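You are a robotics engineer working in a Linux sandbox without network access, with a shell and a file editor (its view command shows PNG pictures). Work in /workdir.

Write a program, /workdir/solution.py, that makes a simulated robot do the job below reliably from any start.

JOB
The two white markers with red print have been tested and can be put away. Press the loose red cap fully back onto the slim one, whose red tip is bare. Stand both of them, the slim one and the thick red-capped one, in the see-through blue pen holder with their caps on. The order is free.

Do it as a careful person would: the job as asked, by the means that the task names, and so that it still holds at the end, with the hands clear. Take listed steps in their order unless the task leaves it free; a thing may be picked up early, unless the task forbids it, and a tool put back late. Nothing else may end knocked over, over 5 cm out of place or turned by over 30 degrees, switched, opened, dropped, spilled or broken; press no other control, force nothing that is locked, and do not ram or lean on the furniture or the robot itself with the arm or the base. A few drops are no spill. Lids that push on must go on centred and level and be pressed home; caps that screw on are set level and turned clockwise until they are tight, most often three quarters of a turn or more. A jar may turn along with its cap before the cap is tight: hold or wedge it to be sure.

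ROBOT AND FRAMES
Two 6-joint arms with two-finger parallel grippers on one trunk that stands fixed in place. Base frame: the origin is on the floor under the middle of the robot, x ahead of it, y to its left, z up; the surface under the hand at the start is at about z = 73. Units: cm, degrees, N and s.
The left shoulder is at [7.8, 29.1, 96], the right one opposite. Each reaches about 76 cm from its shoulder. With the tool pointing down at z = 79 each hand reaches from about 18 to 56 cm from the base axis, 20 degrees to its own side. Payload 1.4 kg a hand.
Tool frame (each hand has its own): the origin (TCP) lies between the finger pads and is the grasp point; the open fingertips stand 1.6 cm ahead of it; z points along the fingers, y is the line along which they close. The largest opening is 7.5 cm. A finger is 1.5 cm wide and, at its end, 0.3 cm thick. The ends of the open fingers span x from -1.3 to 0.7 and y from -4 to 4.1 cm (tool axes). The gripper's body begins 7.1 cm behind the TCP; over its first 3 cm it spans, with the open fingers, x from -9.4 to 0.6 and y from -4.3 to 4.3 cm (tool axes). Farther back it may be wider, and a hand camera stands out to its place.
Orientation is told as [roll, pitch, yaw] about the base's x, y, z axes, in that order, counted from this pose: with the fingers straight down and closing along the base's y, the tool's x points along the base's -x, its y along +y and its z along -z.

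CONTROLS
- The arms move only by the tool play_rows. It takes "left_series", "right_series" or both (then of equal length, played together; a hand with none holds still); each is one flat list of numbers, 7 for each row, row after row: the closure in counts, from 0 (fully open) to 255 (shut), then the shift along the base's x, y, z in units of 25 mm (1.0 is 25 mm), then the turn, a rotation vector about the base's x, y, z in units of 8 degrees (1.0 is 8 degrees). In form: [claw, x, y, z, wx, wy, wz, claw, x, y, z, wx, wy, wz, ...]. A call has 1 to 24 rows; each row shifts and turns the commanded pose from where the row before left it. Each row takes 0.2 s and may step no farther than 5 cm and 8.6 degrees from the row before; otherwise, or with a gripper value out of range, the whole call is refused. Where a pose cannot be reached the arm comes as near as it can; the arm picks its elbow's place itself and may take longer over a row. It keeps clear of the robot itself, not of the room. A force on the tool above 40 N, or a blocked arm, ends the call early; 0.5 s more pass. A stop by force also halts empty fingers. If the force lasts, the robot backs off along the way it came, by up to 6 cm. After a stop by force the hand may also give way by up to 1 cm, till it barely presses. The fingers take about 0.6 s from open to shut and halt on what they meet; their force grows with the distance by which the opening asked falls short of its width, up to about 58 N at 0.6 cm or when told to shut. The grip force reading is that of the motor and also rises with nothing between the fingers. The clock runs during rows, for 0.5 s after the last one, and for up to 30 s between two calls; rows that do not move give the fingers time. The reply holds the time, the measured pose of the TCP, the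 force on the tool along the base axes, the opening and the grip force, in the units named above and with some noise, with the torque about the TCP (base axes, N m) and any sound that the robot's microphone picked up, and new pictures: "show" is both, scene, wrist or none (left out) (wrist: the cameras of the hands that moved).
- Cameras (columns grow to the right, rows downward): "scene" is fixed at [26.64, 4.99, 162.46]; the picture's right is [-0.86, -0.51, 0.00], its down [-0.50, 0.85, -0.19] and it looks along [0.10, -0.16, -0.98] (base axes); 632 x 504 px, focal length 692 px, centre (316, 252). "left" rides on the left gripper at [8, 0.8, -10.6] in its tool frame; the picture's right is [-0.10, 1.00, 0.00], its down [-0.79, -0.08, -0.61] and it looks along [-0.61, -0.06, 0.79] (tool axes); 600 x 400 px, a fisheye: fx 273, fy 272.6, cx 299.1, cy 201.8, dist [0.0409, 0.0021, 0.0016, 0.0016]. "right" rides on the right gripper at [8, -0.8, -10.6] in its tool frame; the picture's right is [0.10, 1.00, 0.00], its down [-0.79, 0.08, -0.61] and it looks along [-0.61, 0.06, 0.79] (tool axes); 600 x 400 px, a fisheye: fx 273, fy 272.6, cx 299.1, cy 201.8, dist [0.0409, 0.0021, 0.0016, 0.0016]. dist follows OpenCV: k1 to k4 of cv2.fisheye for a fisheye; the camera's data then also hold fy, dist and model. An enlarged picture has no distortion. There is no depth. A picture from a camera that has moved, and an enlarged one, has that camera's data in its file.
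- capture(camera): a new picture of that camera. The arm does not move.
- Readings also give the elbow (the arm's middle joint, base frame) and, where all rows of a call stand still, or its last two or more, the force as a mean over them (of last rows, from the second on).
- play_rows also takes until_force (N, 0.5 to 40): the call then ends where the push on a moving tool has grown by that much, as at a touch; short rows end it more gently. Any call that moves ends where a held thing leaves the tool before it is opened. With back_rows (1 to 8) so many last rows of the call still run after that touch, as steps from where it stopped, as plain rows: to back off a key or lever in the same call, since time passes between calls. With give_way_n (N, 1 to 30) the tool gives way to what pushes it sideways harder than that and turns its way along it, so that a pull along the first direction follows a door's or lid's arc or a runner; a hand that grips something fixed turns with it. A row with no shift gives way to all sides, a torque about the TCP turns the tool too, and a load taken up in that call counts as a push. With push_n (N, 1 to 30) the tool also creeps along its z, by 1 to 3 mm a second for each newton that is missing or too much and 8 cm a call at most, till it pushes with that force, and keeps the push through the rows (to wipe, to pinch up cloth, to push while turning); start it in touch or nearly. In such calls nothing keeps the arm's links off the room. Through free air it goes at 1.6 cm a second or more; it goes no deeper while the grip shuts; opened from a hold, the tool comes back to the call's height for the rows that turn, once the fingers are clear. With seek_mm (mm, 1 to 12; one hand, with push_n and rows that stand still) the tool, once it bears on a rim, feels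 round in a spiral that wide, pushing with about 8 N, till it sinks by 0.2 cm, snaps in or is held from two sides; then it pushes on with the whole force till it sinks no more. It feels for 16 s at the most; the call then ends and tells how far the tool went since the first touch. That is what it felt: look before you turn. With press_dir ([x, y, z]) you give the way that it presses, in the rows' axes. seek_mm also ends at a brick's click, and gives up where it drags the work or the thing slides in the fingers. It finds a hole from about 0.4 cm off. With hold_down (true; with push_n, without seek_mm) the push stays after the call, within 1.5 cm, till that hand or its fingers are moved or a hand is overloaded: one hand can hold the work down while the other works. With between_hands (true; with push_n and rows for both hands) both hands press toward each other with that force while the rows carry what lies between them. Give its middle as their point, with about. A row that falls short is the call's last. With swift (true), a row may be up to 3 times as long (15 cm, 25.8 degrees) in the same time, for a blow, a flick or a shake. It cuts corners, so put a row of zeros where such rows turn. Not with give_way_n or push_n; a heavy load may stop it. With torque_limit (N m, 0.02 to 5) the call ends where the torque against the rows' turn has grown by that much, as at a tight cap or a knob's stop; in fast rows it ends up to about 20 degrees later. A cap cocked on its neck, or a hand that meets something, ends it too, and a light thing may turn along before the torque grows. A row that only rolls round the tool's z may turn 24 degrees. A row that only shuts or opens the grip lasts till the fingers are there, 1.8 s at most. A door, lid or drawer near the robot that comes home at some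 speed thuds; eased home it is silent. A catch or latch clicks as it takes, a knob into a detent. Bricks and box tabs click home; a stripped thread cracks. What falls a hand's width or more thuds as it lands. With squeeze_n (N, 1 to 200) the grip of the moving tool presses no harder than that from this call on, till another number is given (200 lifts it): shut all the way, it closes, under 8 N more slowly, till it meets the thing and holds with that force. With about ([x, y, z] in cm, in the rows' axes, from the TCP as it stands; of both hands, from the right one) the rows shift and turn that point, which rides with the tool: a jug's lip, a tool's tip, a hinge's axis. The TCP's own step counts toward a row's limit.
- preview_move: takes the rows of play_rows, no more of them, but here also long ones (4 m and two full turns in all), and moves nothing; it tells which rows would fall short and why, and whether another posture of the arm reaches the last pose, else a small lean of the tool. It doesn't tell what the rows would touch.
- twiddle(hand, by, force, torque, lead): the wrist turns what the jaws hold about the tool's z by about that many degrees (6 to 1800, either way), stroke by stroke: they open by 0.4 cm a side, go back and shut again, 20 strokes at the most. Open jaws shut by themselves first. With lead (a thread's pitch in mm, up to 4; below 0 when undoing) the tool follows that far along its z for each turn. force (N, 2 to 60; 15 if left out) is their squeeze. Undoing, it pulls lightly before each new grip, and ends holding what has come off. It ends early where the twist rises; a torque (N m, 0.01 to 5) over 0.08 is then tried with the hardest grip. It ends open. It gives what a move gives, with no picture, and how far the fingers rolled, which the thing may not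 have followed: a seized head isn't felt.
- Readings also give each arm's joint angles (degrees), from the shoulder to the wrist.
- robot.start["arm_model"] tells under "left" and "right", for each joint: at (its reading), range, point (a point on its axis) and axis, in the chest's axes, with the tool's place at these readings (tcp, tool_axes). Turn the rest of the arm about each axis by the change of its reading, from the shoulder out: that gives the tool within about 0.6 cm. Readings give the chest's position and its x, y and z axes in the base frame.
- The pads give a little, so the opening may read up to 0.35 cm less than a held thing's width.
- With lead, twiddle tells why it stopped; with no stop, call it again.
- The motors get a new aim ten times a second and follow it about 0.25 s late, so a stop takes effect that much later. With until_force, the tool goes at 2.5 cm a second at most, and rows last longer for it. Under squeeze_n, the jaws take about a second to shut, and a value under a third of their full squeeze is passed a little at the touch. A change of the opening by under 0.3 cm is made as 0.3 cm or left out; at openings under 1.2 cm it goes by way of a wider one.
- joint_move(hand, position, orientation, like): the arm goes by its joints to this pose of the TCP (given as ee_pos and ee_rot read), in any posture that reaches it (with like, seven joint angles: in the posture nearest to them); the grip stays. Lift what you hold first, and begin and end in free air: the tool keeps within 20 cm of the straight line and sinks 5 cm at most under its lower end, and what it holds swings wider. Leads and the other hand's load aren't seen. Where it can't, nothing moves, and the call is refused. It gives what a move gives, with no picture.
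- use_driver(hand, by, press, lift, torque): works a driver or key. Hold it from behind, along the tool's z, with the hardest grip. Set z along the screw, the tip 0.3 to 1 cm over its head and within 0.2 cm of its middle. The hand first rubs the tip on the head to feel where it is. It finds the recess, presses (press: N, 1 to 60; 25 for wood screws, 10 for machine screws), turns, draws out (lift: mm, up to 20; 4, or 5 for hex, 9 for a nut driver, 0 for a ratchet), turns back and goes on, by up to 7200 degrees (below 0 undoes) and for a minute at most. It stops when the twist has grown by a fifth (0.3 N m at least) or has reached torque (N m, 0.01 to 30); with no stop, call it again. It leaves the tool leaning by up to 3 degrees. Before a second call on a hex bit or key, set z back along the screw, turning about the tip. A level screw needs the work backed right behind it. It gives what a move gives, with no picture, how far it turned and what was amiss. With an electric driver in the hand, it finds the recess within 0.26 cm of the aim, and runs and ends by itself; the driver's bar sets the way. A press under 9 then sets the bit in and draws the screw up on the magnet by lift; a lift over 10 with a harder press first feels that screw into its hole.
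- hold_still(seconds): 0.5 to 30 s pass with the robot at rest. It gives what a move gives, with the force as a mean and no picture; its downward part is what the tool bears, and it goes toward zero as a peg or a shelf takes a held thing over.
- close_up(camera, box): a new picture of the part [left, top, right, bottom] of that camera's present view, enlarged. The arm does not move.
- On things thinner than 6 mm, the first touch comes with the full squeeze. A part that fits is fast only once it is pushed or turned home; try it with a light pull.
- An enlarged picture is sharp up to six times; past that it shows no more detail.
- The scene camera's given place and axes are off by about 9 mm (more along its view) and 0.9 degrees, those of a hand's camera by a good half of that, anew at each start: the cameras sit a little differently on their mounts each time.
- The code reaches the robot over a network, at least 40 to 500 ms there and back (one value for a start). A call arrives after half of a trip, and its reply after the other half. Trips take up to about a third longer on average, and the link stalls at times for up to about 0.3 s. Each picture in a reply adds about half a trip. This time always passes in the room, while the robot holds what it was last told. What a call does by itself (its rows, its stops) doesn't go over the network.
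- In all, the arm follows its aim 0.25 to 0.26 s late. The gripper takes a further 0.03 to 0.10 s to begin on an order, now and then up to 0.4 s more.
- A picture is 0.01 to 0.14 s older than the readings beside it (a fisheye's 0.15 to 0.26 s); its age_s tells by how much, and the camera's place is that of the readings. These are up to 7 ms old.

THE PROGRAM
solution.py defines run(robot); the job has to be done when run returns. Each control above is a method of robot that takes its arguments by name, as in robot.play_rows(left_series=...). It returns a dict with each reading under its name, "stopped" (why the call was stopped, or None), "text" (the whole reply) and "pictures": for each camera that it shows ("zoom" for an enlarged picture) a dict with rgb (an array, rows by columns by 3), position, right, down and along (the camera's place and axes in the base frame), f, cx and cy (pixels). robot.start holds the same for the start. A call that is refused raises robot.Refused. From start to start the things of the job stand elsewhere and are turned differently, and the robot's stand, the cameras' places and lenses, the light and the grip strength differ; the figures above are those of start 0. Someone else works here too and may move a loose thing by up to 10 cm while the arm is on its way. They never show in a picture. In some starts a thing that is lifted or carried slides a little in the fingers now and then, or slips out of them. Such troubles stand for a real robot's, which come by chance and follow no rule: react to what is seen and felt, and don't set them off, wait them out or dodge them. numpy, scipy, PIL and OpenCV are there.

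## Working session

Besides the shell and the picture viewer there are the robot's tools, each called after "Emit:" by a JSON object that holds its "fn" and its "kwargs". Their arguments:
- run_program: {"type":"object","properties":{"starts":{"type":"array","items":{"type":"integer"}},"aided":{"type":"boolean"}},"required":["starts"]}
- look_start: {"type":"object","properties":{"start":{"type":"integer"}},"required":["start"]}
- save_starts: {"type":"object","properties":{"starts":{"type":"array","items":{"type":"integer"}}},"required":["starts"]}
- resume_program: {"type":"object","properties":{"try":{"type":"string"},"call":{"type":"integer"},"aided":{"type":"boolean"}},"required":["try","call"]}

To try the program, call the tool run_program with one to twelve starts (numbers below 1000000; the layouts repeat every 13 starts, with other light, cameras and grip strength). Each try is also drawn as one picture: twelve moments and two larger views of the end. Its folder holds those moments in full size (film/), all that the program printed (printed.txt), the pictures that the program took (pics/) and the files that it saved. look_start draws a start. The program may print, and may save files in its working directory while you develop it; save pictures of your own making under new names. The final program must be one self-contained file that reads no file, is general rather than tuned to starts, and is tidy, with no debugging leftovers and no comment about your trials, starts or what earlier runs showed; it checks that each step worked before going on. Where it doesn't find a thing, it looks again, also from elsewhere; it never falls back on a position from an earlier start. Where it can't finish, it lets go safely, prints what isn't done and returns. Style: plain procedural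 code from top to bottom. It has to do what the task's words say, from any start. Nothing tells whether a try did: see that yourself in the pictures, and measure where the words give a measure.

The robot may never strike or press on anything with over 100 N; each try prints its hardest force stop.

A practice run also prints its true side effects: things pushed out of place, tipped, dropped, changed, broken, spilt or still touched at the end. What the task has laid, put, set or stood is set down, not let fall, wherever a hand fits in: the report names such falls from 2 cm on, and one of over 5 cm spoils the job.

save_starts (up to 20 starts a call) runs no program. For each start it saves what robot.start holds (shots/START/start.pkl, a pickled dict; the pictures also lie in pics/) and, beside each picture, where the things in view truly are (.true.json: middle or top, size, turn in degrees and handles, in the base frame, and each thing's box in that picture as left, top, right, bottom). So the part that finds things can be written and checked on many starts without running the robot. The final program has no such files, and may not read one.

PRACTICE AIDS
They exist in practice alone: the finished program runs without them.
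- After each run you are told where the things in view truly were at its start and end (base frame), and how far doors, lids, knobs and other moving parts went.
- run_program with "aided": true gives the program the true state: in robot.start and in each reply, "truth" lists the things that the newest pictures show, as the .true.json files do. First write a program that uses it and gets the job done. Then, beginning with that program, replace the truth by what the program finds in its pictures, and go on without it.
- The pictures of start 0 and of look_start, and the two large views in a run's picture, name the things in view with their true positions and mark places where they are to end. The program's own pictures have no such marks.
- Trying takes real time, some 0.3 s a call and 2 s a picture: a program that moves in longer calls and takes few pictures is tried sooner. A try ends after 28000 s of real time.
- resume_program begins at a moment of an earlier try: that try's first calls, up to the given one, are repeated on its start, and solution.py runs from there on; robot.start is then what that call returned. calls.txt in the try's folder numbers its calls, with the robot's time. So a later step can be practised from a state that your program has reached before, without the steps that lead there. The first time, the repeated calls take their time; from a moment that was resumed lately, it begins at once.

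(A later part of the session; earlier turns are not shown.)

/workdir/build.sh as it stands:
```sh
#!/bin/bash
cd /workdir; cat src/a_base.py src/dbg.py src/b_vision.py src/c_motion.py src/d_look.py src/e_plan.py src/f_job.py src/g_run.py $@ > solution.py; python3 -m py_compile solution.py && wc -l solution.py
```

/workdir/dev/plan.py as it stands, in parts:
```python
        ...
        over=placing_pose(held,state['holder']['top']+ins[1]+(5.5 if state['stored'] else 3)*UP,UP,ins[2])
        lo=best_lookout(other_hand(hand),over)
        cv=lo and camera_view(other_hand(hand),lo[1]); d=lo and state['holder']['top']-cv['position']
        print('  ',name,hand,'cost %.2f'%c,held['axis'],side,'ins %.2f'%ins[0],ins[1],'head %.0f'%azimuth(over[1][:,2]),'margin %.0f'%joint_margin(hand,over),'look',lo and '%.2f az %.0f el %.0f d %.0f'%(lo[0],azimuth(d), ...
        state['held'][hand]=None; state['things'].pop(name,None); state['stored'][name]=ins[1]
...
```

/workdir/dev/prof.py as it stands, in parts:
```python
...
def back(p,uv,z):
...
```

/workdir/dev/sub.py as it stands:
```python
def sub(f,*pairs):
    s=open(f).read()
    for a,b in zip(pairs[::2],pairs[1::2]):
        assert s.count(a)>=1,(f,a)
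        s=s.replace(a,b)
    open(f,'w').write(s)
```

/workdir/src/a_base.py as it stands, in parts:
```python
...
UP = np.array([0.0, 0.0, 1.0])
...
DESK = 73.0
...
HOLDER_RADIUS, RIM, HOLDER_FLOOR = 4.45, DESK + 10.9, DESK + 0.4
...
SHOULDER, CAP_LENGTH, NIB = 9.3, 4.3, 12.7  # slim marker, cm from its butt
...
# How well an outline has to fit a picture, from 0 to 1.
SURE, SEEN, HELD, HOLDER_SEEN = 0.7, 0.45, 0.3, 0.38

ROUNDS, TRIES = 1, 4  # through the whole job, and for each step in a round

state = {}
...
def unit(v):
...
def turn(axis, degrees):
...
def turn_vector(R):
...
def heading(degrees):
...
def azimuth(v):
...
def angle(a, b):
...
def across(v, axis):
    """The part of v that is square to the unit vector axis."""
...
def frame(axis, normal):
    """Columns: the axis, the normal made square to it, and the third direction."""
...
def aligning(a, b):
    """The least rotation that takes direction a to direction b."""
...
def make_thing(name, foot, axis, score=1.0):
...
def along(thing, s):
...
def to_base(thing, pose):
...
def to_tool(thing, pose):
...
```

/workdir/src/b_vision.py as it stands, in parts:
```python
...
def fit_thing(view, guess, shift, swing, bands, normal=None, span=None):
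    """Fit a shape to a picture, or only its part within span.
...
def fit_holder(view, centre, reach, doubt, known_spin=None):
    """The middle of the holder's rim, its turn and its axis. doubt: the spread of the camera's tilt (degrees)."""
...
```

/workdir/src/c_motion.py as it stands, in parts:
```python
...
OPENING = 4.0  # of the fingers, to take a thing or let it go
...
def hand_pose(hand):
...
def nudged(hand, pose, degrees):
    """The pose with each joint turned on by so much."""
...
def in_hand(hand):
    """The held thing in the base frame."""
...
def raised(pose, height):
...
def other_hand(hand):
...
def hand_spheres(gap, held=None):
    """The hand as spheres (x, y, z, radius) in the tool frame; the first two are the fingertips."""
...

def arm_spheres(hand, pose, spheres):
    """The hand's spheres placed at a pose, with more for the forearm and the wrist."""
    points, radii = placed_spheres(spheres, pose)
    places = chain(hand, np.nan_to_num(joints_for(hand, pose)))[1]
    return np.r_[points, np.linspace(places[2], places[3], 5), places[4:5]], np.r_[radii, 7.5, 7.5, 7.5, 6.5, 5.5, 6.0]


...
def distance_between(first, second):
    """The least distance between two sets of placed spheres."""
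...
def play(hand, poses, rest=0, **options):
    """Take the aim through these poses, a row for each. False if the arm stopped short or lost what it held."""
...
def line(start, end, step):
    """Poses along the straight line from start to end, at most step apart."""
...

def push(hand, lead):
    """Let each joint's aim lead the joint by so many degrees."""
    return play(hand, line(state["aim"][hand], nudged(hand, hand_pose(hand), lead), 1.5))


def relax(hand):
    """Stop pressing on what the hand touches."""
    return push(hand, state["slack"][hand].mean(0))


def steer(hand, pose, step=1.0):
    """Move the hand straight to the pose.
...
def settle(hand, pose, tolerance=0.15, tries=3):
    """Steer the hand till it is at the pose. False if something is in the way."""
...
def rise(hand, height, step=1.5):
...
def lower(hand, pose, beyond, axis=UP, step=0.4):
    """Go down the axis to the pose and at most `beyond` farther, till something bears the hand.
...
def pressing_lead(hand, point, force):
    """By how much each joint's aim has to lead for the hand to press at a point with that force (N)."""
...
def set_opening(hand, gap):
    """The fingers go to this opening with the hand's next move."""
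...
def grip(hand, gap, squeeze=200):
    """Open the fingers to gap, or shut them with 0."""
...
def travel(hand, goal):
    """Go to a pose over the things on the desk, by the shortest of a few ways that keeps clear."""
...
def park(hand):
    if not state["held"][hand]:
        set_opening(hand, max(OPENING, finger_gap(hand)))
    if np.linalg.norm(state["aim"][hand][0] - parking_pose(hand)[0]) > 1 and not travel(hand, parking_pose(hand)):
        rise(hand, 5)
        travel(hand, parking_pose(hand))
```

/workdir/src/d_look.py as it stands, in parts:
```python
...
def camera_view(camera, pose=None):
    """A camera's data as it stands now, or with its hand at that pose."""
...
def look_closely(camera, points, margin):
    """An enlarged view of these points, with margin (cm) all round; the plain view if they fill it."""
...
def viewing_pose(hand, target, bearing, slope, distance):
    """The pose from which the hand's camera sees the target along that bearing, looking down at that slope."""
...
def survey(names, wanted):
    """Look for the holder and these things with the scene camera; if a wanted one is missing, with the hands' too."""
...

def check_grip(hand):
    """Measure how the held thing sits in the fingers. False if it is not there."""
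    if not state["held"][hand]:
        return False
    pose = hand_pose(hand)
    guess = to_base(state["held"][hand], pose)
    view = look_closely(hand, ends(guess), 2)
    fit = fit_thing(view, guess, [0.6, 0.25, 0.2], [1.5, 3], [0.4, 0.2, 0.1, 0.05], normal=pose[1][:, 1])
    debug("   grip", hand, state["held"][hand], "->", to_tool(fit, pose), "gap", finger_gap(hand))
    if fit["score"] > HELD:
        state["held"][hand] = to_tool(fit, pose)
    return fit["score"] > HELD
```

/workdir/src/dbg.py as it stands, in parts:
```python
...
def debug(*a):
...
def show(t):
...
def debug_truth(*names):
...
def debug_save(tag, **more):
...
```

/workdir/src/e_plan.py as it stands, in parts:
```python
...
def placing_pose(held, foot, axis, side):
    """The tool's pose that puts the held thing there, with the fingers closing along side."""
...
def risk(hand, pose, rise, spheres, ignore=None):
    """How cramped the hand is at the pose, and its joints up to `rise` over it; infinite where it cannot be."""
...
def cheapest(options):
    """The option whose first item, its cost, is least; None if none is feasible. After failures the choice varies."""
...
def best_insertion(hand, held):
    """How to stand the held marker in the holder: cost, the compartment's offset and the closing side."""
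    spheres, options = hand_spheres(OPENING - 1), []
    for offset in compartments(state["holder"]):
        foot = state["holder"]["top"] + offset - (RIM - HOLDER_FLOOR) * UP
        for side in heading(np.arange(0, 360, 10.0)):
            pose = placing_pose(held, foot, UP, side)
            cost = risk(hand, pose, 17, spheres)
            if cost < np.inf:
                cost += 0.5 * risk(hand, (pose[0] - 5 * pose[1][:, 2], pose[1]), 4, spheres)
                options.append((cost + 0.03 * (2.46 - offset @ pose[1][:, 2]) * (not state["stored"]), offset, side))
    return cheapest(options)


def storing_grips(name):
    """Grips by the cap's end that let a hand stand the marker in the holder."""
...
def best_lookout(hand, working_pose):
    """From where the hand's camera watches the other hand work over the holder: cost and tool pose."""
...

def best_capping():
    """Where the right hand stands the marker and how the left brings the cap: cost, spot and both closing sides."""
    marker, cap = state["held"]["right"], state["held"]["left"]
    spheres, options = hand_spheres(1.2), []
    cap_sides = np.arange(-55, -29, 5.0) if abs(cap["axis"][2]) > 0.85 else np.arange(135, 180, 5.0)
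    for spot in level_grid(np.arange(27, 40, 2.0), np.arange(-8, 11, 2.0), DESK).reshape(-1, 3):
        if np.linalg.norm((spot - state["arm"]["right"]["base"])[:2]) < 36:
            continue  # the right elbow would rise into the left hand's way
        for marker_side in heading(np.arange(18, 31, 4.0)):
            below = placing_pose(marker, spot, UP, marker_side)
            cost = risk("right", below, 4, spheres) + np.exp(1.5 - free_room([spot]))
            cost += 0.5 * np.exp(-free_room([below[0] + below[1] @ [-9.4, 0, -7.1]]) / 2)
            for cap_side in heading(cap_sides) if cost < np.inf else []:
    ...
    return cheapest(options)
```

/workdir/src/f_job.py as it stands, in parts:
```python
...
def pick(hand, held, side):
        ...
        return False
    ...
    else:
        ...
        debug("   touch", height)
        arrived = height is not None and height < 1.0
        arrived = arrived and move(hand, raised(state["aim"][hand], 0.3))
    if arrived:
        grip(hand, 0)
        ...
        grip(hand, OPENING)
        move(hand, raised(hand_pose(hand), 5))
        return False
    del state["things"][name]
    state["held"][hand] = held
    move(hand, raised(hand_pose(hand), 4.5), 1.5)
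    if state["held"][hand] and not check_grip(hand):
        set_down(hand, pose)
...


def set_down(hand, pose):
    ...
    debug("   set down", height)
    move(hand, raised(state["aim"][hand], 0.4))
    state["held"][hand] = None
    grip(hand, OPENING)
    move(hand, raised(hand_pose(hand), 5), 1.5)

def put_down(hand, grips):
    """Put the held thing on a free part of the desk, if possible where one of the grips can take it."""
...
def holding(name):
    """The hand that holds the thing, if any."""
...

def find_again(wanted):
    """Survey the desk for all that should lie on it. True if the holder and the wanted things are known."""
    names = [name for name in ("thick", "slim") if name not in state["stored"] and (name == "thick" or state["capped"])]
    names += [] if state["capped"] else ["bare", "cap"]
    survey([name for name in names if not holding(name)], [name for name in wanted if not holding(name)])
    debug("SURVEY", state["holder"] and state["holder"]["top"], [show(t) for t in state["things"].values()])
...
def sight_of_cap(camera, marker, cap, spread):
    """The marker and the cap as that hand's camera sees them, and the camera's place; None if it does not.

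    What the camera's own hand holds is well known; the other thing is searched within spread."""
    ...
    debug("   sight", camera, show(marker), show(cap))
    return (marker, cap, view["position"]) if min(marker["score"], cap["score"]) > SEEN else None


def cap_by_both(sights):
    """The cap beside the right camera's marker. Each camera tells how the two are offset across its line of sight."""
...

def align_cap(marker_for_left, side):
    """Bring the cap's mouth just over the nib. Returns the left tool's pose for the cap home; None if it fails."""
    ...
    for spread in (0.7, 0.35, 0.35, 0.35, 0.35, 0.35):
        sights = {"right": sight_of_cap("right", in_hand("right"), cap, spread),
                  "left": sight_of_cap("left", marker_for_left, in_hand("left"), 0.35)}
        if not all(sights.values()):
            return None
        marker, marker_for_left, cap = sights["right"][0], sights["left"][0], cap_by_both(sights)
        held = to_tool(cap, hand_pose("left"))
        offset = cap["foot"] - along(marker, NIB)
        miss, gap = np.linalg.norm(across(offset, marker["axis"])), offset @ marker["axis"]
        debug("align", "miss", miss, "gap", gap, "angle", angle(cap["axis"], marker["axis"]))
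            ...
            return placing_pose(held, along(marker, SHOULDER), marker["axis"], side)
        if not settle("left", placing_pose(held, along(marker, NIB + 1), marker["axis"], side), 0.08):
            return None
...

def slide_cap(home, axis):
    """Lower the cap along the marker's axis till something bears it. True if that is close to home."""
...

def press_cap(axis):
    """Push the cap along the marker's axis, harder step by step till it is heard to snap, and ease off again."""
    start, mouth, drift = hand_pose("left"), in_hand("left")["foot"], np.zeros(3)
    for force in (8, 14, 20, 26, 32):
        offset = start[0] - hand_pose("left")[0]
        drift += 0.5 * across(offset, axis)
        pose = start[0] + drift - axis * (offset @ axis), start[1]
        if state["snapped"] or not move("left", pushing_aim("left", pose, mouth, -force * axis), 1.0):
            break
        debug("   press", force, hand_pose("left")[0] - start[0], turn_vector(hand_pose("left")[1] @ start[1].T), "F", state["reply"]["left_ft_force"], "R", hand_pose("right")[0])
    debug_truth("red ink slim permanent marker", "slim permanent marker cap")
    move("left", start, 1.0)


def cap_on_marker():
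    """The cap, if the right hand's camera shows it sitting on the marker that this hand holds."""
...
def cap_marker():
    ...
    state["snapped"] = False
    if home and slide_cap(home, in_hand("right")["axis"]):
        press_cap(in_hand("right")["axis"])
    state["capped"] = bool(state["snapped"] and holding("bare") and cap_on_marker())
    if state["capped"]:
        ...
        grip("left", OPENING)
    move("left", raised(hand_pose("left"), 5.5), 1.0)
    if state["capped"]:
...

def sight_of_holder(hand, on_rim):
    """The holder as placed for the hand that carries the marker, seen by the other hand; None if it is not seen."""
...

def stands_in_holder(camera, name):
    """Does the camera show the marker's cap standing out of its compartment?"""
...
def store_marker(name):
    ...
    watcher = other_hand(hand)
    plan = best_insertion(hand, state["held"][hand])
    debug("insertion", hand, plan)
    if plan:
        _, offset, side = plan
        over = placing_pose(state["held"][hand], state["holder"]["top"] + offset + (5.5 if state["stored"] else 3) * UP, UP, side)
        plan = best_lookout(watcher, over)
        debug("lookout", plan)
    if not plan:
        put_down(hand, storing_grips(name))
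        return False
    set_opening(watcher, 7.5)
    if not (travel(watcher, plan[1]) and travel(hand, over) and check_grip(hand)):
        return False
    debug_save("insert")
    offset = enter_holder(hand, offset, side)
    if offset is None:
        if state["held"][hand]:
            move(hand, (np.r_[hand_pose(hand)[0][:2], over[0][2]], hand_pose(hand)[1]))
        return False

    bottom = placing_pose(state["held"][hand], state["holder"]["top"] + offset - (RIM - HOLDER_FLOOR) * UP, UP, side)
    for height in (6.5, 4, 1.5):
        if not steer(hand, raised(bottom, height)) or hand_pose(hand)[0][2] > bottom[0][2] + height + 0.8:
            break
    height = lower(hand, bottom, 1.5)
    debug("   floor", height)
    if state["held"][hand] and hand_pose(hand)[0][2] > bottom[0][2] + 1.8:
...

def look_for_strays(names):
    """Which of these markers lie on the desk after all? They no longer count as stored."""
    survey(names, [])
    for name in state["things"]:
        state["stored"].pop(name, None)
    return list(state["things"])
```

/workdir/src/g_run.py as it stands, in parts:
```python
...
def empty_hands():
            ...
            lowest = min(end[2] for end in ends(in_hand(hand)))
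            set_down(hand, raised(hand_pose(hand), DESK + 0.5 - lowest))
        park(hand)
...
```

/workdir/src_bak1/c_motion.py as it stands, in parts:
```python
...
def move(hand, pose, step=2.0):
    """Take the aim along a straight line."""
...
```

```bash
cd /workdir && python3 - <<'EOF'
import sys; sys.path.insert(0,'dev')
from sub import sub
sub('src/a_base.py','SURE, SEEN, HELD, HOLDER_SEEN = 0.7, 0.45, 0.3, 0.38','SURE, SEEN, AS_EXPECTED = 0.7, 0.45, 0.3')
sub('src/d_look.py','HOLDER_SEEN','SEEN','HELD','AS_EXPECTED',
'def check_grip(hand):','def check_grip(hand, sideways=0.07):',
'[0.6, 0.25, 0.2], [1.5, 3]','[0.6, sideways, 0.25], [6 * sideways, 3]')
open('src/d_look.py','a').write('''

def offset_by_sights(sights, doubt):
    """How one upright thing is offset from another and how it leans from it, out of two views.

    Each sight (line of sight, offset, lean) counts only across its line. doubt draws the lean toward none."""
    rows, offsets, leans = [], [], []
    for ray, offset, lean in sights:
        _, upward, sideways = frame(unit(ray), UP).T
        rows += [sideways, 0.3 * upward]
        offsets += [row @ offset for row in rows[-2:]]
        leans.append(sideways @ lean)
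    offset = np.linalg.lstsq(np.array(rows), np.array(offsets), rcond=None)[0]
    lean = np.linalg.lstsq(np.r_[rows[::2], doubt * np.eye(3)], np.r_[leans, 0, 0, 0], rcond=None)[0]
    debug("   offset", offset, "resid", np.array(rows) @ offset - offsets, "tilts", np.degrees(leans), "lean", np.degrees(lean))
    return offset, lean
''')

f='src/e_plan.py'
s=open(f).read()
a=s.index('def arm_spheres('); b=s.index('def best_capping')
s=s[:a]+'''def best_lookouts(hand, working_pose):
    """Two poses, well apart, from which the hand's camera watches the other hand work over the holder, with their cost."""
    worker, spheres, choices = other_hand(hand), hand_spheres(7.5), []
    busy = [arm_spheres(worker, raised(working_pose, -drop), hand_spheres(OPENING, state["held"][worker])) for drop in (0, 13)]
    ahead = unit(across(working_pose[1][:, 2], UP))
    for bearing in np.arange(-110, 111, 10.0):
        options = []
        for slope in (30, 38, 46, 54):
            for distance in (26, 30, 34, 40):
                pose = viewing_pose(hand, state["holder"]["top"], bearing, slope, distance)
                cost = risk(hand, pose, 0, spheres)
                if cost < np.inf:
                    room = min(distance_between(arm_spheres(hand, pose, spheres), arm) for arm in busy)
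                    cost += np.exp((3 - room) / 1.5) + (heading(bearing) @ ahead) ** 4 + distance / 30 + abs(slope - 36) / 50
                    options.append((cost if room > 3 else np.inf, bearing, pose))
        choices += filter(None, [cheapest(options)])
    pairs = [sorted([a, b], key=lambda choice: -abs(choice[1]))[::-1] for a in choices for b in choices if a[1] - b[1] >= 20]
    return cheapest([(a[0] + b[0] + 0.6 / np.sin(np.radians(a[1] - b[1])) ** 2, a[2], b[2]) for a, b in pairs])


'''+s[b:]
s=s.replace('sorted([a, b], key=lambda choice: -abs(choice[1]))[::-1] for a in choices for b in choices if a[1] - b[1] >= 20','(a, b) for a in choices for b in choices if abs(b[1]) - abs(a[1]) >= 0 and abs(a[1] - b[1]) >= 20')
open(f,'w').write(s)

f='src/f_job.py'
s=open(f).read()
a=s.index('def cap_by_both('); b=s.index('def align_cap(')
s=s[:a]+s[b:]
a=s.index('def slide_cap('); b=s.index('def cap_on_marker(')
s=s[:a]+'''def press_cap(axis):
    """Push the cap along the marker's axis, harder step by step till it is heard to snap, and ease off again."""
    start, mouth, drift = hand_pose("left"), in_hand("left")["foot"], np.zeros(3)
    for force in (6, 12, 18, 24, 30):
        offset = start[0] - hand_pose("left")[0]
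        drift += 0.5 * across(offset, axis)
        pose = start[0] + drift - axis * (offset @ axis), start[1]
        if state["snapped"] or not push("left", pressing_lead("left", mouth, -force * axis), pose):
            break
        debug("   press", force, hand_pose("left")[0] - start[0], turn_vector(hand_pose("left")[1] @ start[1].T), "F", state["reply"]["left_ft_force"], "R", hand_pose("right")[0])
    debug_truth("red ink slim permanent marker", "slim permanent marker cap")
    push("left", state["slack"]["left"].mean(0), start)


'''+s[b:]
a=s.index('def sight_of_holder('); b=s.index('def stands_in_holder(')
s=s[:a]+'''def sight_of_holder(hand, offset):
    """The other hand's sight of the carried marker's butt from a compartment's mouth; None if it does not see both."""
    marker, known = in_hand(hand), state["holder"]
    view = look_closely(other_hand(hand), [known["top"], along(marker, 9)], 7)
    holder = fit_holder(view, known["top"], 5, 3, known["spin"])
    guess = dict(marker, foot=marker["foot"] + 0.5 * (holder["top"] - known["top"]))
    normal = np.cross(UP, marker["foot"] - view["position"])
    seen = fit_thing(view, guess, [1.2, 1.6, 1.2], [4, 2], [0.8, 0.45, 0.25, 0.12, 0.08], normal, (0, 11.0))
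    debug("   watch", holder, show(seen), "own", show(marker))
    debug_truth("red ink", "pen holder")
    if min(holder["score"], seen["score"]) < AS_EXPECTED or np.linalg.norm(seen["foot"] - holder["top"]) > 11:
        return None
    upright = aligning(holder["axis"], UP)
    offset = turn(UP, holder["spin"] - known["spin"]) @ offset
    return upright @ (seen["foot"] - view["position"]), upright @ (seen["foot"] - holder["top"]) - offset, upright @ seen["axis"] - UP


def enter_holder(hand, offset, side, lookouts):
    """Bring the marker's butt through a compartment's mouth. Returns the tool's pose for the butt at the rim, or None."""
    for _ in range(3):
        sights = [travel(other_hand(hand), pose) and sight_of_holder(hand, offset) for pose in lookouts]
        if not all(sights) or not state["held"][hand]:
            return None
        lookouts = lookouts[::-1]
        miss, lean = offset_by_sights(sights, 0.4)
        butt = in_hand(hand)["foot"]
        if np.linalg.norm((butt - miss - state["holder"]["top"] - offset)[:2]) > 4:
            return None
        held = to_tool(make_thing(state["held"][hand]["name"], butt, UP + lean), hand_pose(hand))
        pose = placing_pose(held, butt - miss, UP, side)
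        if not (steer(hand, raised(pose, max(miss[2], 1.5))) and settle(hand, raised(pose, 1.5), 0.25, 2)):
            return None
        sight = state["held"][hand] and sight_of_holder(hand, offset)
        if not sight:
            return None
        expected = to_base(held, hand_pose(hand))["foot"] - to_base(held, pose)["foot"]
        surprise = across(sight[1] - expected, unit(sight[0]))
        debug("enter", "miss", miss, "surprise", surprise)
        if np.linalg.norm(surprise) < 0.9:
            pose = pose[0] - surprise, pose[1]
            height = lower(hand, pose, 1.5, UP, 0.5)
            debug("   rim", height)
            debug_truth("red ink", "pen holder")
            if height is None or height < -1.5:
                return height and pose
            rise(hand, 2)
    return None


'''+s[b:]
a=s.index('    plan = best_insertion(hand, state["held"][hand])'); b=s.index('def look_for_strays(')
s=s[:a]+'''    plan = best_insertion(hand, state["held"][hand])
    debug("insertion", hand, plan)
    if plan:
        _, offset, side = plan
        over = placing_pose(state["held"][hand], state["holder"]["top"] + offset + (6 if state["stored"] else 4) * UP, UP, side)
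        plan = best_lookouts(watcher, over)
        debug("lookouts", plan and [plan[0], plan[1][0], plan[2][0]])
    if not plan:
        put_down(hand, storing_grips(name))
        return False
    if not (travel(hand, over) and check_grip(hand)):
        return False
    debug_save("insert", plan=plan)
    set_opening(watcher, 7.5)
    at_rim = enter_holder(hand, offset, side, plan[1:])
    released = at_rim and stand_in_holder(hand, raised(at_rim, HOLDER_FLOOR - RIM))
    if released:
        state["stored"][name] = offset
    elif state["held"][hand]:
        rise(hand, max(0.0, over[0][2] - hand_pose(hand)[0][2]))
    confirmed = released and seen_in_holder(watcher, name)
    park(watcher)
    return confirmed or (released and name not in look_for_strays([name]))


'''+s[b:]
s=s.replace('def stands_in_holder(','''def stand_in_holder(hand, bottom):
    """Lower the marker to the holder's floor, let go and draw back. False if it does not get down."""
    for height in (6.5, 4, 1.5):
        if not steer(hand, raised(bottom, height)) or hand_pose(hand)[0][2] > bottom[0][2] + height + 0.8:
            break
    height = lower(hand, bottom, 1.5)
    debug("   floor", height)
    debug_truth("red ink", "pen holder")
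    if state["held"][hand] and hand_pose(hand)[0][2] > bottom[0][2] + 1.8:
        return False
    relax(hand)
    state["held"][hand] = None
    grip(hand, OPENING - 0.8)
    p, R = hand_pose(hand)
    steer(hand, (p - 5 * R[:, 2] + UP, R))
    return True


def seen_in_holder(''')
s=s[:s.index('def look_for_strays(')]+'''def look_for_strays(names):
    """Which of these markers lie on the desk after all? They no longer count as stored."""
    find_again([], names)
    strays = [name for name in names if name in state["things"]]
    for name in strays:
        del state["stored"][name]
    return strays
'''
open(f,'w').write(s)
sub(f,'''        arrived = height is not None and height < 1.0
        arrived = arrived and move(hand, raised(state["aim"][hand], 0.3))
''','''        arrived = height is not None and height < 1.0 and relax(hand)
''',
'''        move(hand, raised(hand_pose(hand), 5))
        return False''','''        rise(hand, 5)
        return False''',
'''    move(hand, raised(hand_pose(hand), 4.5), 1.5)
    if state["held"][hand] and not check_grip(hand):''','''    rise(hand, 4.5)
    if state["held"][hand] and not check_grip(hand, 0.25):''',
'''    move(hand, raised(state["aim"][hand], 0.4))
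''','''    relax(hand)
''',
'''    move(hand, raised(hand_pose(hand), 5), 1.5)''','''    rise(hand, 5)''',
'''def find_again(wanted):
    """Survey the desk for all that should lie on it. True if the holder and the wanted things are known."""''',
'''def find_again(wanted, others=()):
    """Survey the desk for all that should lie on it, then for others. True if the holder and the wanted things are known."""''',
'''survey([name for name in names if not holding(name)], [name''','''survey([name for name in (*names, *others) if not holding(name)], [name''',
'''        marker, marker_for_left, cap = sights["right"][0], sights["left"][0], cap_by_both(sights)
        held = to_tool(cap, hand_pose("left"))
        offset = cap["foot"] - along(marker, NIB)
''','''        marker, marker_for_left = right[0], left[0]
        offset, lean = offset_by_sights([right[1], left[1]], 0.1)
        cap = make_thing("cap", along(marker, NIB) + offset, marker["axis"] + lean)
        held = to_tool(cap, hand_pose("left"))
''',
'''        sights = {"right": sight_of_cap("right", in_hand("right"), cap, spread),
                  "left": sight_of_cap("left", marker_for_left, in_hand("left"), 0.35)}
        if not all(sights.values()):
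''','''        right = sight_of_cap("right", in_hand("right"), cap, spread)
        left = sight_of_cap("left", marker_for_left, in_hand("left"), 0.35)
        if not (right and left):
''',
'''    """The marker and the cap as that hand's camera sees them, and the camera's place; None if it does not.
''','''    """The marker as that hand's camera sees it, and the sight of the cap's mouth from the nib; None if either is not seen.
''',
'''    return (marker, cap, view["position"]) if min(marker["score"], cap["score"]) > SEEN else None
''','''    if min(marker["score"], cap["score"]) < SEEN:
        return None
    nib = along(marker, NIB)
    return marker, ((nib if camera == "left" else cap["foot"]) - view["position"], cap["foot"] - nib, cap["axis"] - marker["axis"])
''',
'''side), 0.08):''','''side), 0.1):''',
'''    if home and slide_cap(home, in_hand("right")["axis"]):
        press_cap(in_hand("right")["axis"])
''','''    if home:
        axis = in_hand("right")["axis"]
        height = lower("left", home, 1.4, axis)
        debug("   slid", height)
        if height is not None and abs(height) < 1.4 and holding("cap"):
            press_cap(axis)
''',
'''    move("left", raised(hand_pose("left"), 5.5), 1.0)''','''    rise("left", 5.5, 1.0)''')
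sub('src/c_motion.py','''def push(hand, lead):
    """Let each joint's aim lead the joint by so many degrees."""
    return play(hand, line(state["aim"][hand], nudged(hand, hand_pose(hand), lead), 1.5))
''','''def push(hand, lead, pose):
    """Let each joint's aim lead its angle for the pose by so many degrees."""
    return play(hand, line(state["aim"][hand], nudged(hand, pose, lead), 1.0))
''','''push(hand, state["slack"][hand].mean(0))''','''push(hand, state["slack"][hand].mean(0), hand_pose(hand))''')
sub('src/g_run.py','''raised(hand_pose(hand), DESK + 0.5 - lowest)''','''raised(hand_pose(hand), DESK + 0.5 - lowest)''')
sub('dev/plan.py','''lo=best_lookout(other_hand(hand),over)
        cv=lo and camera_view(other_hand(hand),lo[1]); d=lo and state['holder']['top']-cv['position']''','''lo=best_lookouts(other_hand(hand),over)
        ds=lo and [state['holder']['top']-camera_view(other_hand(hand),p)['position'] for p in lo[1:]]''',
"""lo and '%.2f az %.0f el %.0f d %.0f'%(lo[0],azimuth(d),angle(d,-UP)*-1+90,np.linalg.norm(d))""","""lo and ['%.2f az %.0f el %.0f d %.0f'%(lo[0],azimuth(d),angle(d,-UP)*-1+90,np.linalg.norm(d)) for d in ds]""",'(5.5 if','(6 if','else 3)','else 4)','2.9,11','2.6,11')
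EOF
grep -n "move(" src/*.py | grep -v "def "; ./build.sh; python3 dev/plan.py 2>&1 | cut -c1-260
```

```text
1581 solution.py
== 0 45.0 -16.6 [55.2 -6.3 83.9]
   thick right cost 0.86 [-0.91  0.   -0.41] [1. 0. 0.] ins 0.18 [2.32 0.81 0.  ] head 10 margin 56 look ['4.69 az -40 el 30 d 40', '4.69 az -80 el 30 d 34'] 0.3s
   cap 0.00 20 bare 0.05 capping 0.59 [27.  0. 73.] 30 -50 0.6s
  place 0.5 slim mid [ 37.   -18.    73.65] axis [-0.5   0.87  0.  ] score 1.00
   slim right cost 0.31 [-0.96  0.   -0.28] [-0.87 -0.5   0.  ] ins 0.26 [ 0.92 -2.28  0.  ] head 60 margin 41 look ['3.33 az -10 el 30 d 34', '3.33 az -70 el 30 d 26'] 1.4s
== 1 50.0 -6.6 [58.8 -1.6 83.9]
   thick left cost 1.26 [-0.99  0.   -0.14] [0.98 0.   0.17] ins 0.31 [ 2.14 -1.21  0.  ] head -30 margin 57 look ['4.20 az 20 el 30 d 40', '4.20 az 70 el 30 d 34'] 0.3s
   cap 0.00 30 bare 0.65 capping 0.59 [27.  0. 73.] 30 -50 0.6s
  place 0.52 slim mid [33.   -6.   73.65] axis [ 0.5  -0.87 -0.  ] score 1.00
   slim right cost 0.31 [-0.96  0.   -0.28] [0.87 0.5  0.  ] ins 0.25 [-2.25  1.    0.  ] head -0 margin 50 look ['9.03 az -50 el 30 d 40', '9.03 az -70 el 30 d 40'] 1.4s
== 2 40.0 -6.6 [48.6 -3.  83.9]
   thick left cost 1.30 [-0.99  0.   -0.14] [0.98 0.   0.17] ins 0.32 [ 1.39 -2.03  0.  ] head -70 margin 45 look ['3.50 az 0 el 30 d 34', '3.50 az 60 el 30 d 30'] 0.3s
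   cap 0.01 -20 bare 0.74 capping 0.59 [27.  0. 73.] 30 -50 0.6s
  place 0.52 slim mid [33.   -6.   73.65] axis [ 0.5  -0.87 -0.  ] score 1.00
   slim right cost 0.32 [-0.96  0.   -0.28] [0.87 0.5  0.  ] ins 0.26 [-1.58  1.88  0.  ] head -10 margin 31 look ['8.48 az -70 el 30 d 40', '8.48 az -90 el 30 d 34'] 1.4s
== 3 40.0 -11.6 [50.2 -4.5 83.9]
   thick left cost 0.77 [-0.99  0.   -0.14] [1. 0. 0.] ins 0.31 [ 0.06 -2.46  0.  ] head -80 margin 35 look ['3.62 az 0 el 30 d 34', '3.62 az 60 el 30 d 30'] 0.3s
   cap 0.00 0 bare 0.15 capping 0.59 [27.  0. 73.] 30 -50 0.6s
  place 0.56 slim mid [37.    6.   73.65] axis [-0.5  -0.87 -0.  ] score 1.00
   slim left cost 0.31 [-0.96  0.   -0.28] [ 0.87 -0.5   0.  ] ins 0.26 [-0.3   2.44  0.  ] head -70 margin 44 look ['3.42 az 0 el 30 d 34', '3.42 az 60 el 38 d 30'] 1.4s
== 4 50.0 -16.6 [59.8 -9.7 83.9]
   thick right cost 0.97 [-0.91  0.   -0.41] [1. 0. 0.] ins 0.18 [1.32 2.07 0.  ] head 60 margin 45 look ['3.84 az -20 el 30 d 34', '3.84 az -70 el 30 d 34'] 0.2s
   cap 0.00 50 bare 0.24 capping 0.59 [27.  0. 73.] 30 -50 0.6s
  place 0.51 slim mid [ 41.   -18.    73.65] axis [-0.5   0.87  0.  ] score 1.00
   slim right cost 0.31 [-0.96  0.   -0.28] [-0.87 -0.5   0.  ] ins 0.26 [-1.12 -2.19  0.  ] head 40 margin 48 look ['3.78 az -20 el 30 d 34', '3.78 az -70 el 30 d 30'] 1.3s
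== 5 50.0 -16.6 [60.  -8.1 83.9]
   thick right cost 0.89 [-0.91  0.   -0.41] [1. 0. 0.] ins 0.18 [ 2.39 -0.57  0.  ] head -10 margin 49 look None 0.2s
   cap 0.00 50 bare 0.09 capping 0.59 [27.  0. 73.] 30 -50 0.6s
  place 0.53 slim mid [ 37.   -18.    73.65] axis [-0.5   0.87  0.  ] score 1.00
   slim right cost 0.31 [-0.96  0.   -0.28] [-0.87 -0.5   0.  ] ins 0.25 [-2.44  0.34  0.  ] head -10 margin 45 look None 1.3s
== 7 45.0 -6.6 [56.1 -1.5 83.9]
   thick left cost 0.57 [-0.99  0.   -0.14] [1. 0. 0.] ins 0.31 [ 2.33 -0.78  0.  ] head -10 margin 55 look ['4.89 az 40 el 30 d 40', '4.89 az 80 el 30 d 34'] 0.3s
   cap 0.00 -20 bare 0.12 capping 0.59 [27.  0. 73.] 30 -50 0.7s
  place 0.51 slim mid [33.   -6.   73.65] axis [ 0.5  -0.87 -0.  ] score 1.00
   slim right cost 0.31 [-0.96  0.   -0.28] [0.87 0.5  0.  ] ins 0.25 [-2.4   0.55  0.  ] head -10 margin 36 look ['8.87 az -60 el 30 d 40', '8.87 az -80 el 30 d 34'] 1.4s
== 8 45.0 -16.6 [ 53.9 -10.3  83.9]
   thick right cost 1.59 [-0.91  0.   -0.41] [0.98 0.   0.17] ins 0.18 [1.15 2.17 0.  ] head 60 margin 46 look ['3.72 az -20 el 30 d 34', '3.72 az -80 el 30 d 30'] 0.3s
   cap 0.00 20 bare 0.58 capping 0.59 [27.  0. 73.] 30 -50 0.5s
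  place 0.57 slim mid [ 37.   -18.    73.65] axis [-0.5   0.87  0.  ] score 1.00
   slim right cost 0.34 [-0.91  0.   -0.41] [-0.87 -0.5   0.  ] ins 0.25 [-1.36 -2.05  0.  ] head 50 margin 46 look ['3.49 az -20 el 30 d 34', '3.49 az -80 el 30 d 30'] 1.2s
== 9 45.0 -11.6 [56.  -3.9 83.9]
   thick left cost 0.84 [-0.99  0.   -0.14] [0.98 0.   0.17] ins 0.31 [2.46 0.06 0.  ] head -0 margin 45 look ['5.94 az 50 el 30 d 40', '5.94 az 80 el 30 d 34'] 0.3s
   cap 0.00 20 bare 0.07 capping 0.59 [27.  0. 73.] 30 -50 0.6s
  place 0.52 slim mid [33.   -6.   73.65] axis [ 0.5  -0.87 -0.  ] score 1.00
   slim right cost 0.31 [-0.96  0.   -0.28] [0.87 0.5  0.  ] ins 0.25 [-2.46 -0.05  0.  ] head -10 margin 39 look ['8.55 az -60 el 30 d 40', '8.55 az -80 el 30 d 34'] 1.3s
== 10 49.0 -17.3 [54.2 -9.3 83.9]
  NO GRASP [(np.float64(0.18), 'left'), (np.float64(0.2), 'left'), (np.float64(0.31), 'left'), (np.float64(0.18), 'right'), (np.float64(0.21), 'right'), (np.float64(0.33), 'right')]
   thick left cost 0.00 [-0.91  0.   -0.41] [0. 0. 0.] ins 0.18 [ 0.57 -2.39  0.  ] head -60 margin 42 look ['3.71 az 10 el 30 d 34', '3.71 az 70 el 30 d 30'] 0.3s
   cap 0.01 0 bare None capping 0.59 [27.  0. 73.] 30 -50 0.6s
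  place 0.55 slim mid [ 37.   -18.    73.65] axis [-0.5   0.87  0.  ] score 1.00
   slim right cost 0.32 [-0.96  0.   -0.28] [-0.87 -0.5   0.  ] ins 0.26 [-2.42 -0.45  0.  ] head -20 margin 32 look None 1.3s
== 11 40.0 -16.6 [ 49.8 -11.6  83.9]
   thick left cost 1.16 [-0.99  0.   -0.14] [0.98 0.   0.17] ins 0.31 [-0.06 -2.46  0.  ] head -80 margin 42 look ['3.66 az -10 el 30 d 34', '3.66 az 50 el 30 d 30'] 0.3s
   cap 0.00 0 bare 0.47 capping 0.60 [27.  0. 73.] 30 -50 0.5s
  place 0.57 slim mid [ 37.   -18.    73.65] axis [-0.5   0.87  0.  ] score 1.00
   slim right cost 0.34 [-0.91  0.   -0.41] [-0.87 -0.5   0.  ] ins 0.25 [-2.46 -0.05  0.  ] head -40 margin 23 look None 1.2s
== 12 50.0 -16.6 [ 59.5 -10.8  83.9]
   thick right cost 1.19 [-0.91  0.   -0.41] [0.98 0.   0.17] ins 0.18 [1.34 2.06 0.  ] head 60 margin 44 look ['3.86 az -20 el 30 d 34', '3.86 az -70 el 30 d 34'] 0.2s
   cap 0.00 40 bare 0.52 capping 0.59 [27.  0. 73.] 30 -50 0.6s
  place 0.52 slim mid [ 41.   -18.    73.65] axis [-0.5   0.87  0.  ] score 1.00
   slim right cost 0.32 [-0.96  0.   -0.28] [-0.87 -0.5   0.  ] ins 0.26 [-1.53 -1.93  0.  ] head 40 margin 45 look ['3.83 az -20 el 30 d 40', '3.83 az -70 el 30 d 30'] 1.2s
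[33, 31, 13, 26] [26, 26]
```

```bash
cd /workdir && python3 - <<'EOF'
import sys; sys.path.insert(0,'dev')
from sub import sub
sub('src/e_plan.py','''                options.append((cost + 0.03 * (2.46 - offset @ pose[1][:, 2]) * (not state["stored"]), offset, side))
''','''                cost += 0.6 * (1 - pose[1][:, 2] @ inward) + 0.03 * (2.46 - offset @ pose[1][:, 2]) * (not state["stored"])
                options.append((cost, offset, side))
''','''    spheres, options = hand_spheres(OPENING - 1), []
''','''    spheres, options = hand_spheres(OPENING - 1), []
    inward = heading(-65.0 if hand == "left" else 65.0)  # fingers that point this way leave room for the other hand to watch
''')
EOF
./build.sh; python3 dev/plan.py 2>&1 | grep -v "^   cap" | cut -c1-260
```

```text
1583 solution.py
== 0 45.0 -16.6 [55.2 -6.3 83.9]
   thick right cost 0.92 [-0.91  0.   -0.41] [1. 0. 0.] ins 0.24 [-0.7   2.36  0.  ] head 70 margin 40 look ['3.89 az -20 el 30 d 34', '3.89 az -80 el 30 d 30'] 0.3s
  place 0.52 slim mid [ 37.   -18.    73.65] axis [-0.5   0.87  0.  ] score 1.00
   slim right cost 0.34 [-0.96  0.   -0.28] [-0.87 -0.5   0.  ] ins 0.28 [ 0.92 -2.28  0.  ] head 60 margin 41 look ['3.33 az -10 el 30 d 34', '3.33 az -70 el 30 d 26'] 1.2s
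== 1 50.0 -6.6 [58.8 -1.6 83.9]
   thick left cost 1.28 [-0.99  0.   -0.14] [0.98 0.   0.17] ins 0.33 [ 2.14 -1.21  0.  ] head -60 margin 50 look ['3.43 az 10 el 30 d 34', '3.43 az 70 el 30 d 30'] 0.3s
  place 0.56 slim mid [41.   -2.   73.65] axis [-0.87 -0.5  -0.  ] score 1.00
   slim left cost 0.34 [-0.96  0.   -0.28] [ 0.5  -0.87  0.  ] ins 0.28 [-2.25  1.    0.  ] head -60 margin 51 look ['3.60 az 10 el 30 d 40', '3.60 az 70 el 30 d 30'] 1.3s
== 2 40.0 -6.6 [48.6 -3.  83.9]
   thick left cost 1.31 [-0.99  0.   -0.14] [0.98 0.   0.17] ins 0.32 [ 1.39 -2.03  0.  ] head -70 margin 45 look ['3.50 az 0 el 30 d 34', '3.50 az 60 el 30 d 30'] 0.3s
  place 0.58 slim mid [37.    6.   73.65] axis [-0.5  -0.87 -0.  ] score 1.00
   slim left cost 0.35 [-0.96  0.   -0.28] [ 0.87 -0.5   0.  ] ins 0.29 [-1.58  1.88  0.  ] head -70 margin 43 look ['3.58 az 0 el 30 d 34', '3.58 az 60 el 38 d 30'] 1.3s
== 3 40.0 -11.6 [50.2 -4.5 83.9]
   thick left cost 0.79 [-0.99  0.   -0.14] [1. 0. 0.] ins 0.32 [ 0.06 -2.46  0.  ] head -70 margin 47 look ['3.60 az 0 el 30 d 34', '3.60 az 60 el 30 d 30'] 0.3s
  place 0.58 slim mid [37.    6.   73.65] axis [-0.5  -0.87 -0.  ] score 1.00
   slim left cost 0.34 [-0.96  0.   -0.28] [ 0.87 -0.5   0.  ] ins 0.28 [-0.3   2.44  0.  ] head -70 margin 44 look ['3.42 az 0 el 30 d 34', '3.42 az 60 el 38 d 30'] 1.3s
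== 4 50.0 -16.6 [59.8 -9.7 83.9]
   thick right cost 1.02 [-0.91  0.   -0.41] [1. 0. 0.] ins 0.23 [1.32 2.07 0.  ] head 60 margin 45 look ['3.84 az -20 el 30 d 34', '3.84 az -70 el 30 d 34'] 0.2s
  place 0.55 slim mid [ 41.   -18.    73.65] axis [-0.5   0.87  0.  ] score 1.00
   slim right cost 0.36 [-0.96  0.   -0.28] [-0.87 -0.5   0.  ] ins 0.31 [-1.12 -2.19  0.  ] head 50 margin 48 look ['3.67 az -10 el 30 d 34', '3.67 az -70 el 30 d 30'] 1.2s
== 5 50.0 -16.6 [60.  -8.1 83.9]
   thick right cost 0.95 [-0.91  0.   -0.41] [1. 0. 0.] ins 0.23 [0.45 2.42 0.  ] head 60 margin 47 look ['3.82 az -20 el 30 d 34', '3.82 az -70 el 30 d 34'] 0.2s
  place 0.58 slim mid [ 37.   -18.    73.65] axis [-0.5   0.87  0.  ] score 1.00
   slim right cost 0.35 [-0.96  0.   -0.28] [-0.87 -0.5   0.  ] ins 0.30 [-0.46 -2.42  0.  ] head 50 margin 50 look ['3.52 az -10 el 30 d 34', '3.52 az -70 el 30 d 30'] 1.2s
== 7 45.0 -6.6 [56.1 -1.5 83.9]
   thick left cost 0.59 [-0.99  0.   -0.14] [1. 0. 0.] ins 0.33 [-0.67 -2.37  0.  ] head -70 margin 41 look ['3.68 az 10 el 30 d 34', '3.68 az 70 el 30 d 30'] 0.3s
  place 0.57 slim mid [37.    6.   73.65] axis [-0.5  -0.87 -0.  ] score 1.00
   slim left cost 0.34 [-0.96  0.   -0.28] [ 0.87 -0.5   0.  ] ins 0.28 [0.66 2.37 0.  ] head -70 margin 38 look ['3.36 az 0 el 30 d 34', '3.36 az 60 el 30 d 26'] 1.3s
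== 8 45.0 -16.6 [ 53.9 -10.3  83.9]
   thick right cost 1.64 [-0.91  0.   -0.41] [0.98 0.   0.17] ins 0.23 [1.15 2.17 0.  ] head 60 margin 46 look ['3.72 az -20 el 30 d 34', '3.72 az -80 el 30 d 30'] 0.3s
  place 0.64 slim mid [ 37.   -18.    73.65] axis [-0.5   0.87  0.  ] score 1.00
   slim right cost 0.41 [-0.91  0.   -0.41] [-0.87 -0.5   0.  ] ins 0.32 [-1.36 -2.05  0.  ] head 50 margin 46 look ['3.49 az -20 el 30 d 34', '3.49 az -80 el 30 d 30'] 1.2s
== 9 45.0 -11.6 [56.  -3.9 83.9]
   thick left cost 0.85 [-0.99  0.   -0.14] [0.98 0.   0.17] ins 0.32 [-0.06 -2.46  0.  ] head -70 margin 43 look ['3.61 az 0 el 30 d 34', '3.61 az 60 el 30 d 30'] 0.3s
  place 0.57 slim mid [37.    6.   73.65] axis [-0.5  -0.87 -0.  ] score 1.00
   slim left cost 0.34 [-0.96  0.   -0.28] [ 0.87 -0.5   0.  ] ins 0.28 [-0.17  2.45  0.  ] head -70 margin 41 look ['3.40 az 0 el 30 d 34', '3.40 az 60 el 30 d 26'] 1.3s
== 10 49.0 -17.3 [54.2 -9.3 83.9]
  NO GRASP [(np.float64(0.23), 'left'), (np.float64(0.23), 'left'), (np.float64(0.32), 'left'), (np.float64(0.24), 'right'), (np.float64(0.24), 'right'), (np.float64(0.34), 'right')]
   thick left cost 0.00 [-0.96  0.   -0.28] [0. 0. 0.] ins 0.23 [ 0.57 -2.39  0.  ] head -70 margin 47 look ['3.57 az 0 el 30 d 34', '3.57 az 60 el 30 d 30'] 0.3s
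  place 0.6 slim mid [41.   -2.   73.65] axis [-0.87 -0.5  -0.  ] score 1.00
   slim left cost 0.34 [-0.96  0.   -0.28] [ 0.5  -0.87  0.  ] ins 0.28 [-0.56  2.4   0.  ] head -70 margin 48 look ['3.44 az 0 el 30 d 34', '3.44 az 60 el 38 d 30'] 1.3s
== 11 40.0 -16.6 [ 49.8 -11.6  83.9]
   thick left cost 1.17 [-0.99  0.   -0.14] [0.98 0.   0.17] ins 0.32 [-0.06 -2.46  0.  ] head -70 margin 55 look ['3.71 az 0 el 30 d 34', '3.71 az 60 el 38 d 34'] 0.3s
  place 0.61 slim mid [41.   -2.   73.65] axis [-0.87 -0.5  -0.  ] score 1.00
   slim left cost 0.34 [-0.96  0.   -0.28] [ 0.5  -0.87  0.  ] ins 0.28 [-0.17  2.45  0.  ] head -70 margin 52 look ['3.41 az 0 el 30 d 34', '3.41 az 60 el 38 d 30'] 1.3s
== 12 50.0 -16.6 [ 59.5 -10.8  83.9]
   thick right cost 1.24 [-0.91  0.   -0.41] [0.98 0.   0.17] ins 0.23 [1.34 2.06 0.  ] head 60 margin 44 look ['3.86 az -20 el 30 d 34', '3.86 az -70 el 30 d 34'] 0.2s
  place 0.58 slim mid [ 41.   -18.    73.65] axis [-0.5   0.87  0.  ] score 1.00
   slim right cost 0.38 [-0.96  0.   -0.28] [-0.87 -0.5   0.  ] ins 0.33 [-1.53 -1.93  0.  ] head 50 margin 47 look ['3.74 az -20 el 30 d 34', '3.74 az -70 el 30 d 30'] 1.2s
[33, 31, 13, 26] [26, 26]
```

```bash
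cd /workdir && python3 - <<'EOF'
import sys; sys.path.insert(0,'dev')
from sub import sub
sub('src/e_plan.py','''    pairs = [(a, b) for a in choices for b in choices if abs(b[1]) - abs(a[1]) >= 0 and abs(a[1] - b[1]) >= 20]
    return cheapest([(a[0] + b[0] + 0.6 / np.sin(np.radians(a[1] - b[1])) ** 2, a[2], b[2]) for a, b in pairs])
''','''    return cheapest([(a[0] + b[0] + 0.6 / np.sin(np.radians(a[1] - b[1])) ** 2, a[2], b[2])
                     for a in choices for b in choices if 20 <= a[1] - b[1] <= 120])
''')
sub('src/a_base.py','ROUNDS, TRIES = 1, 4','ROUNDS, TRIES = 1, 3')
EOF
./build.sh; python3 -m pyflakes solution.py 2>&1 | head
```

```text
1583 solution.py
python3.13: No module named pyflakes
```

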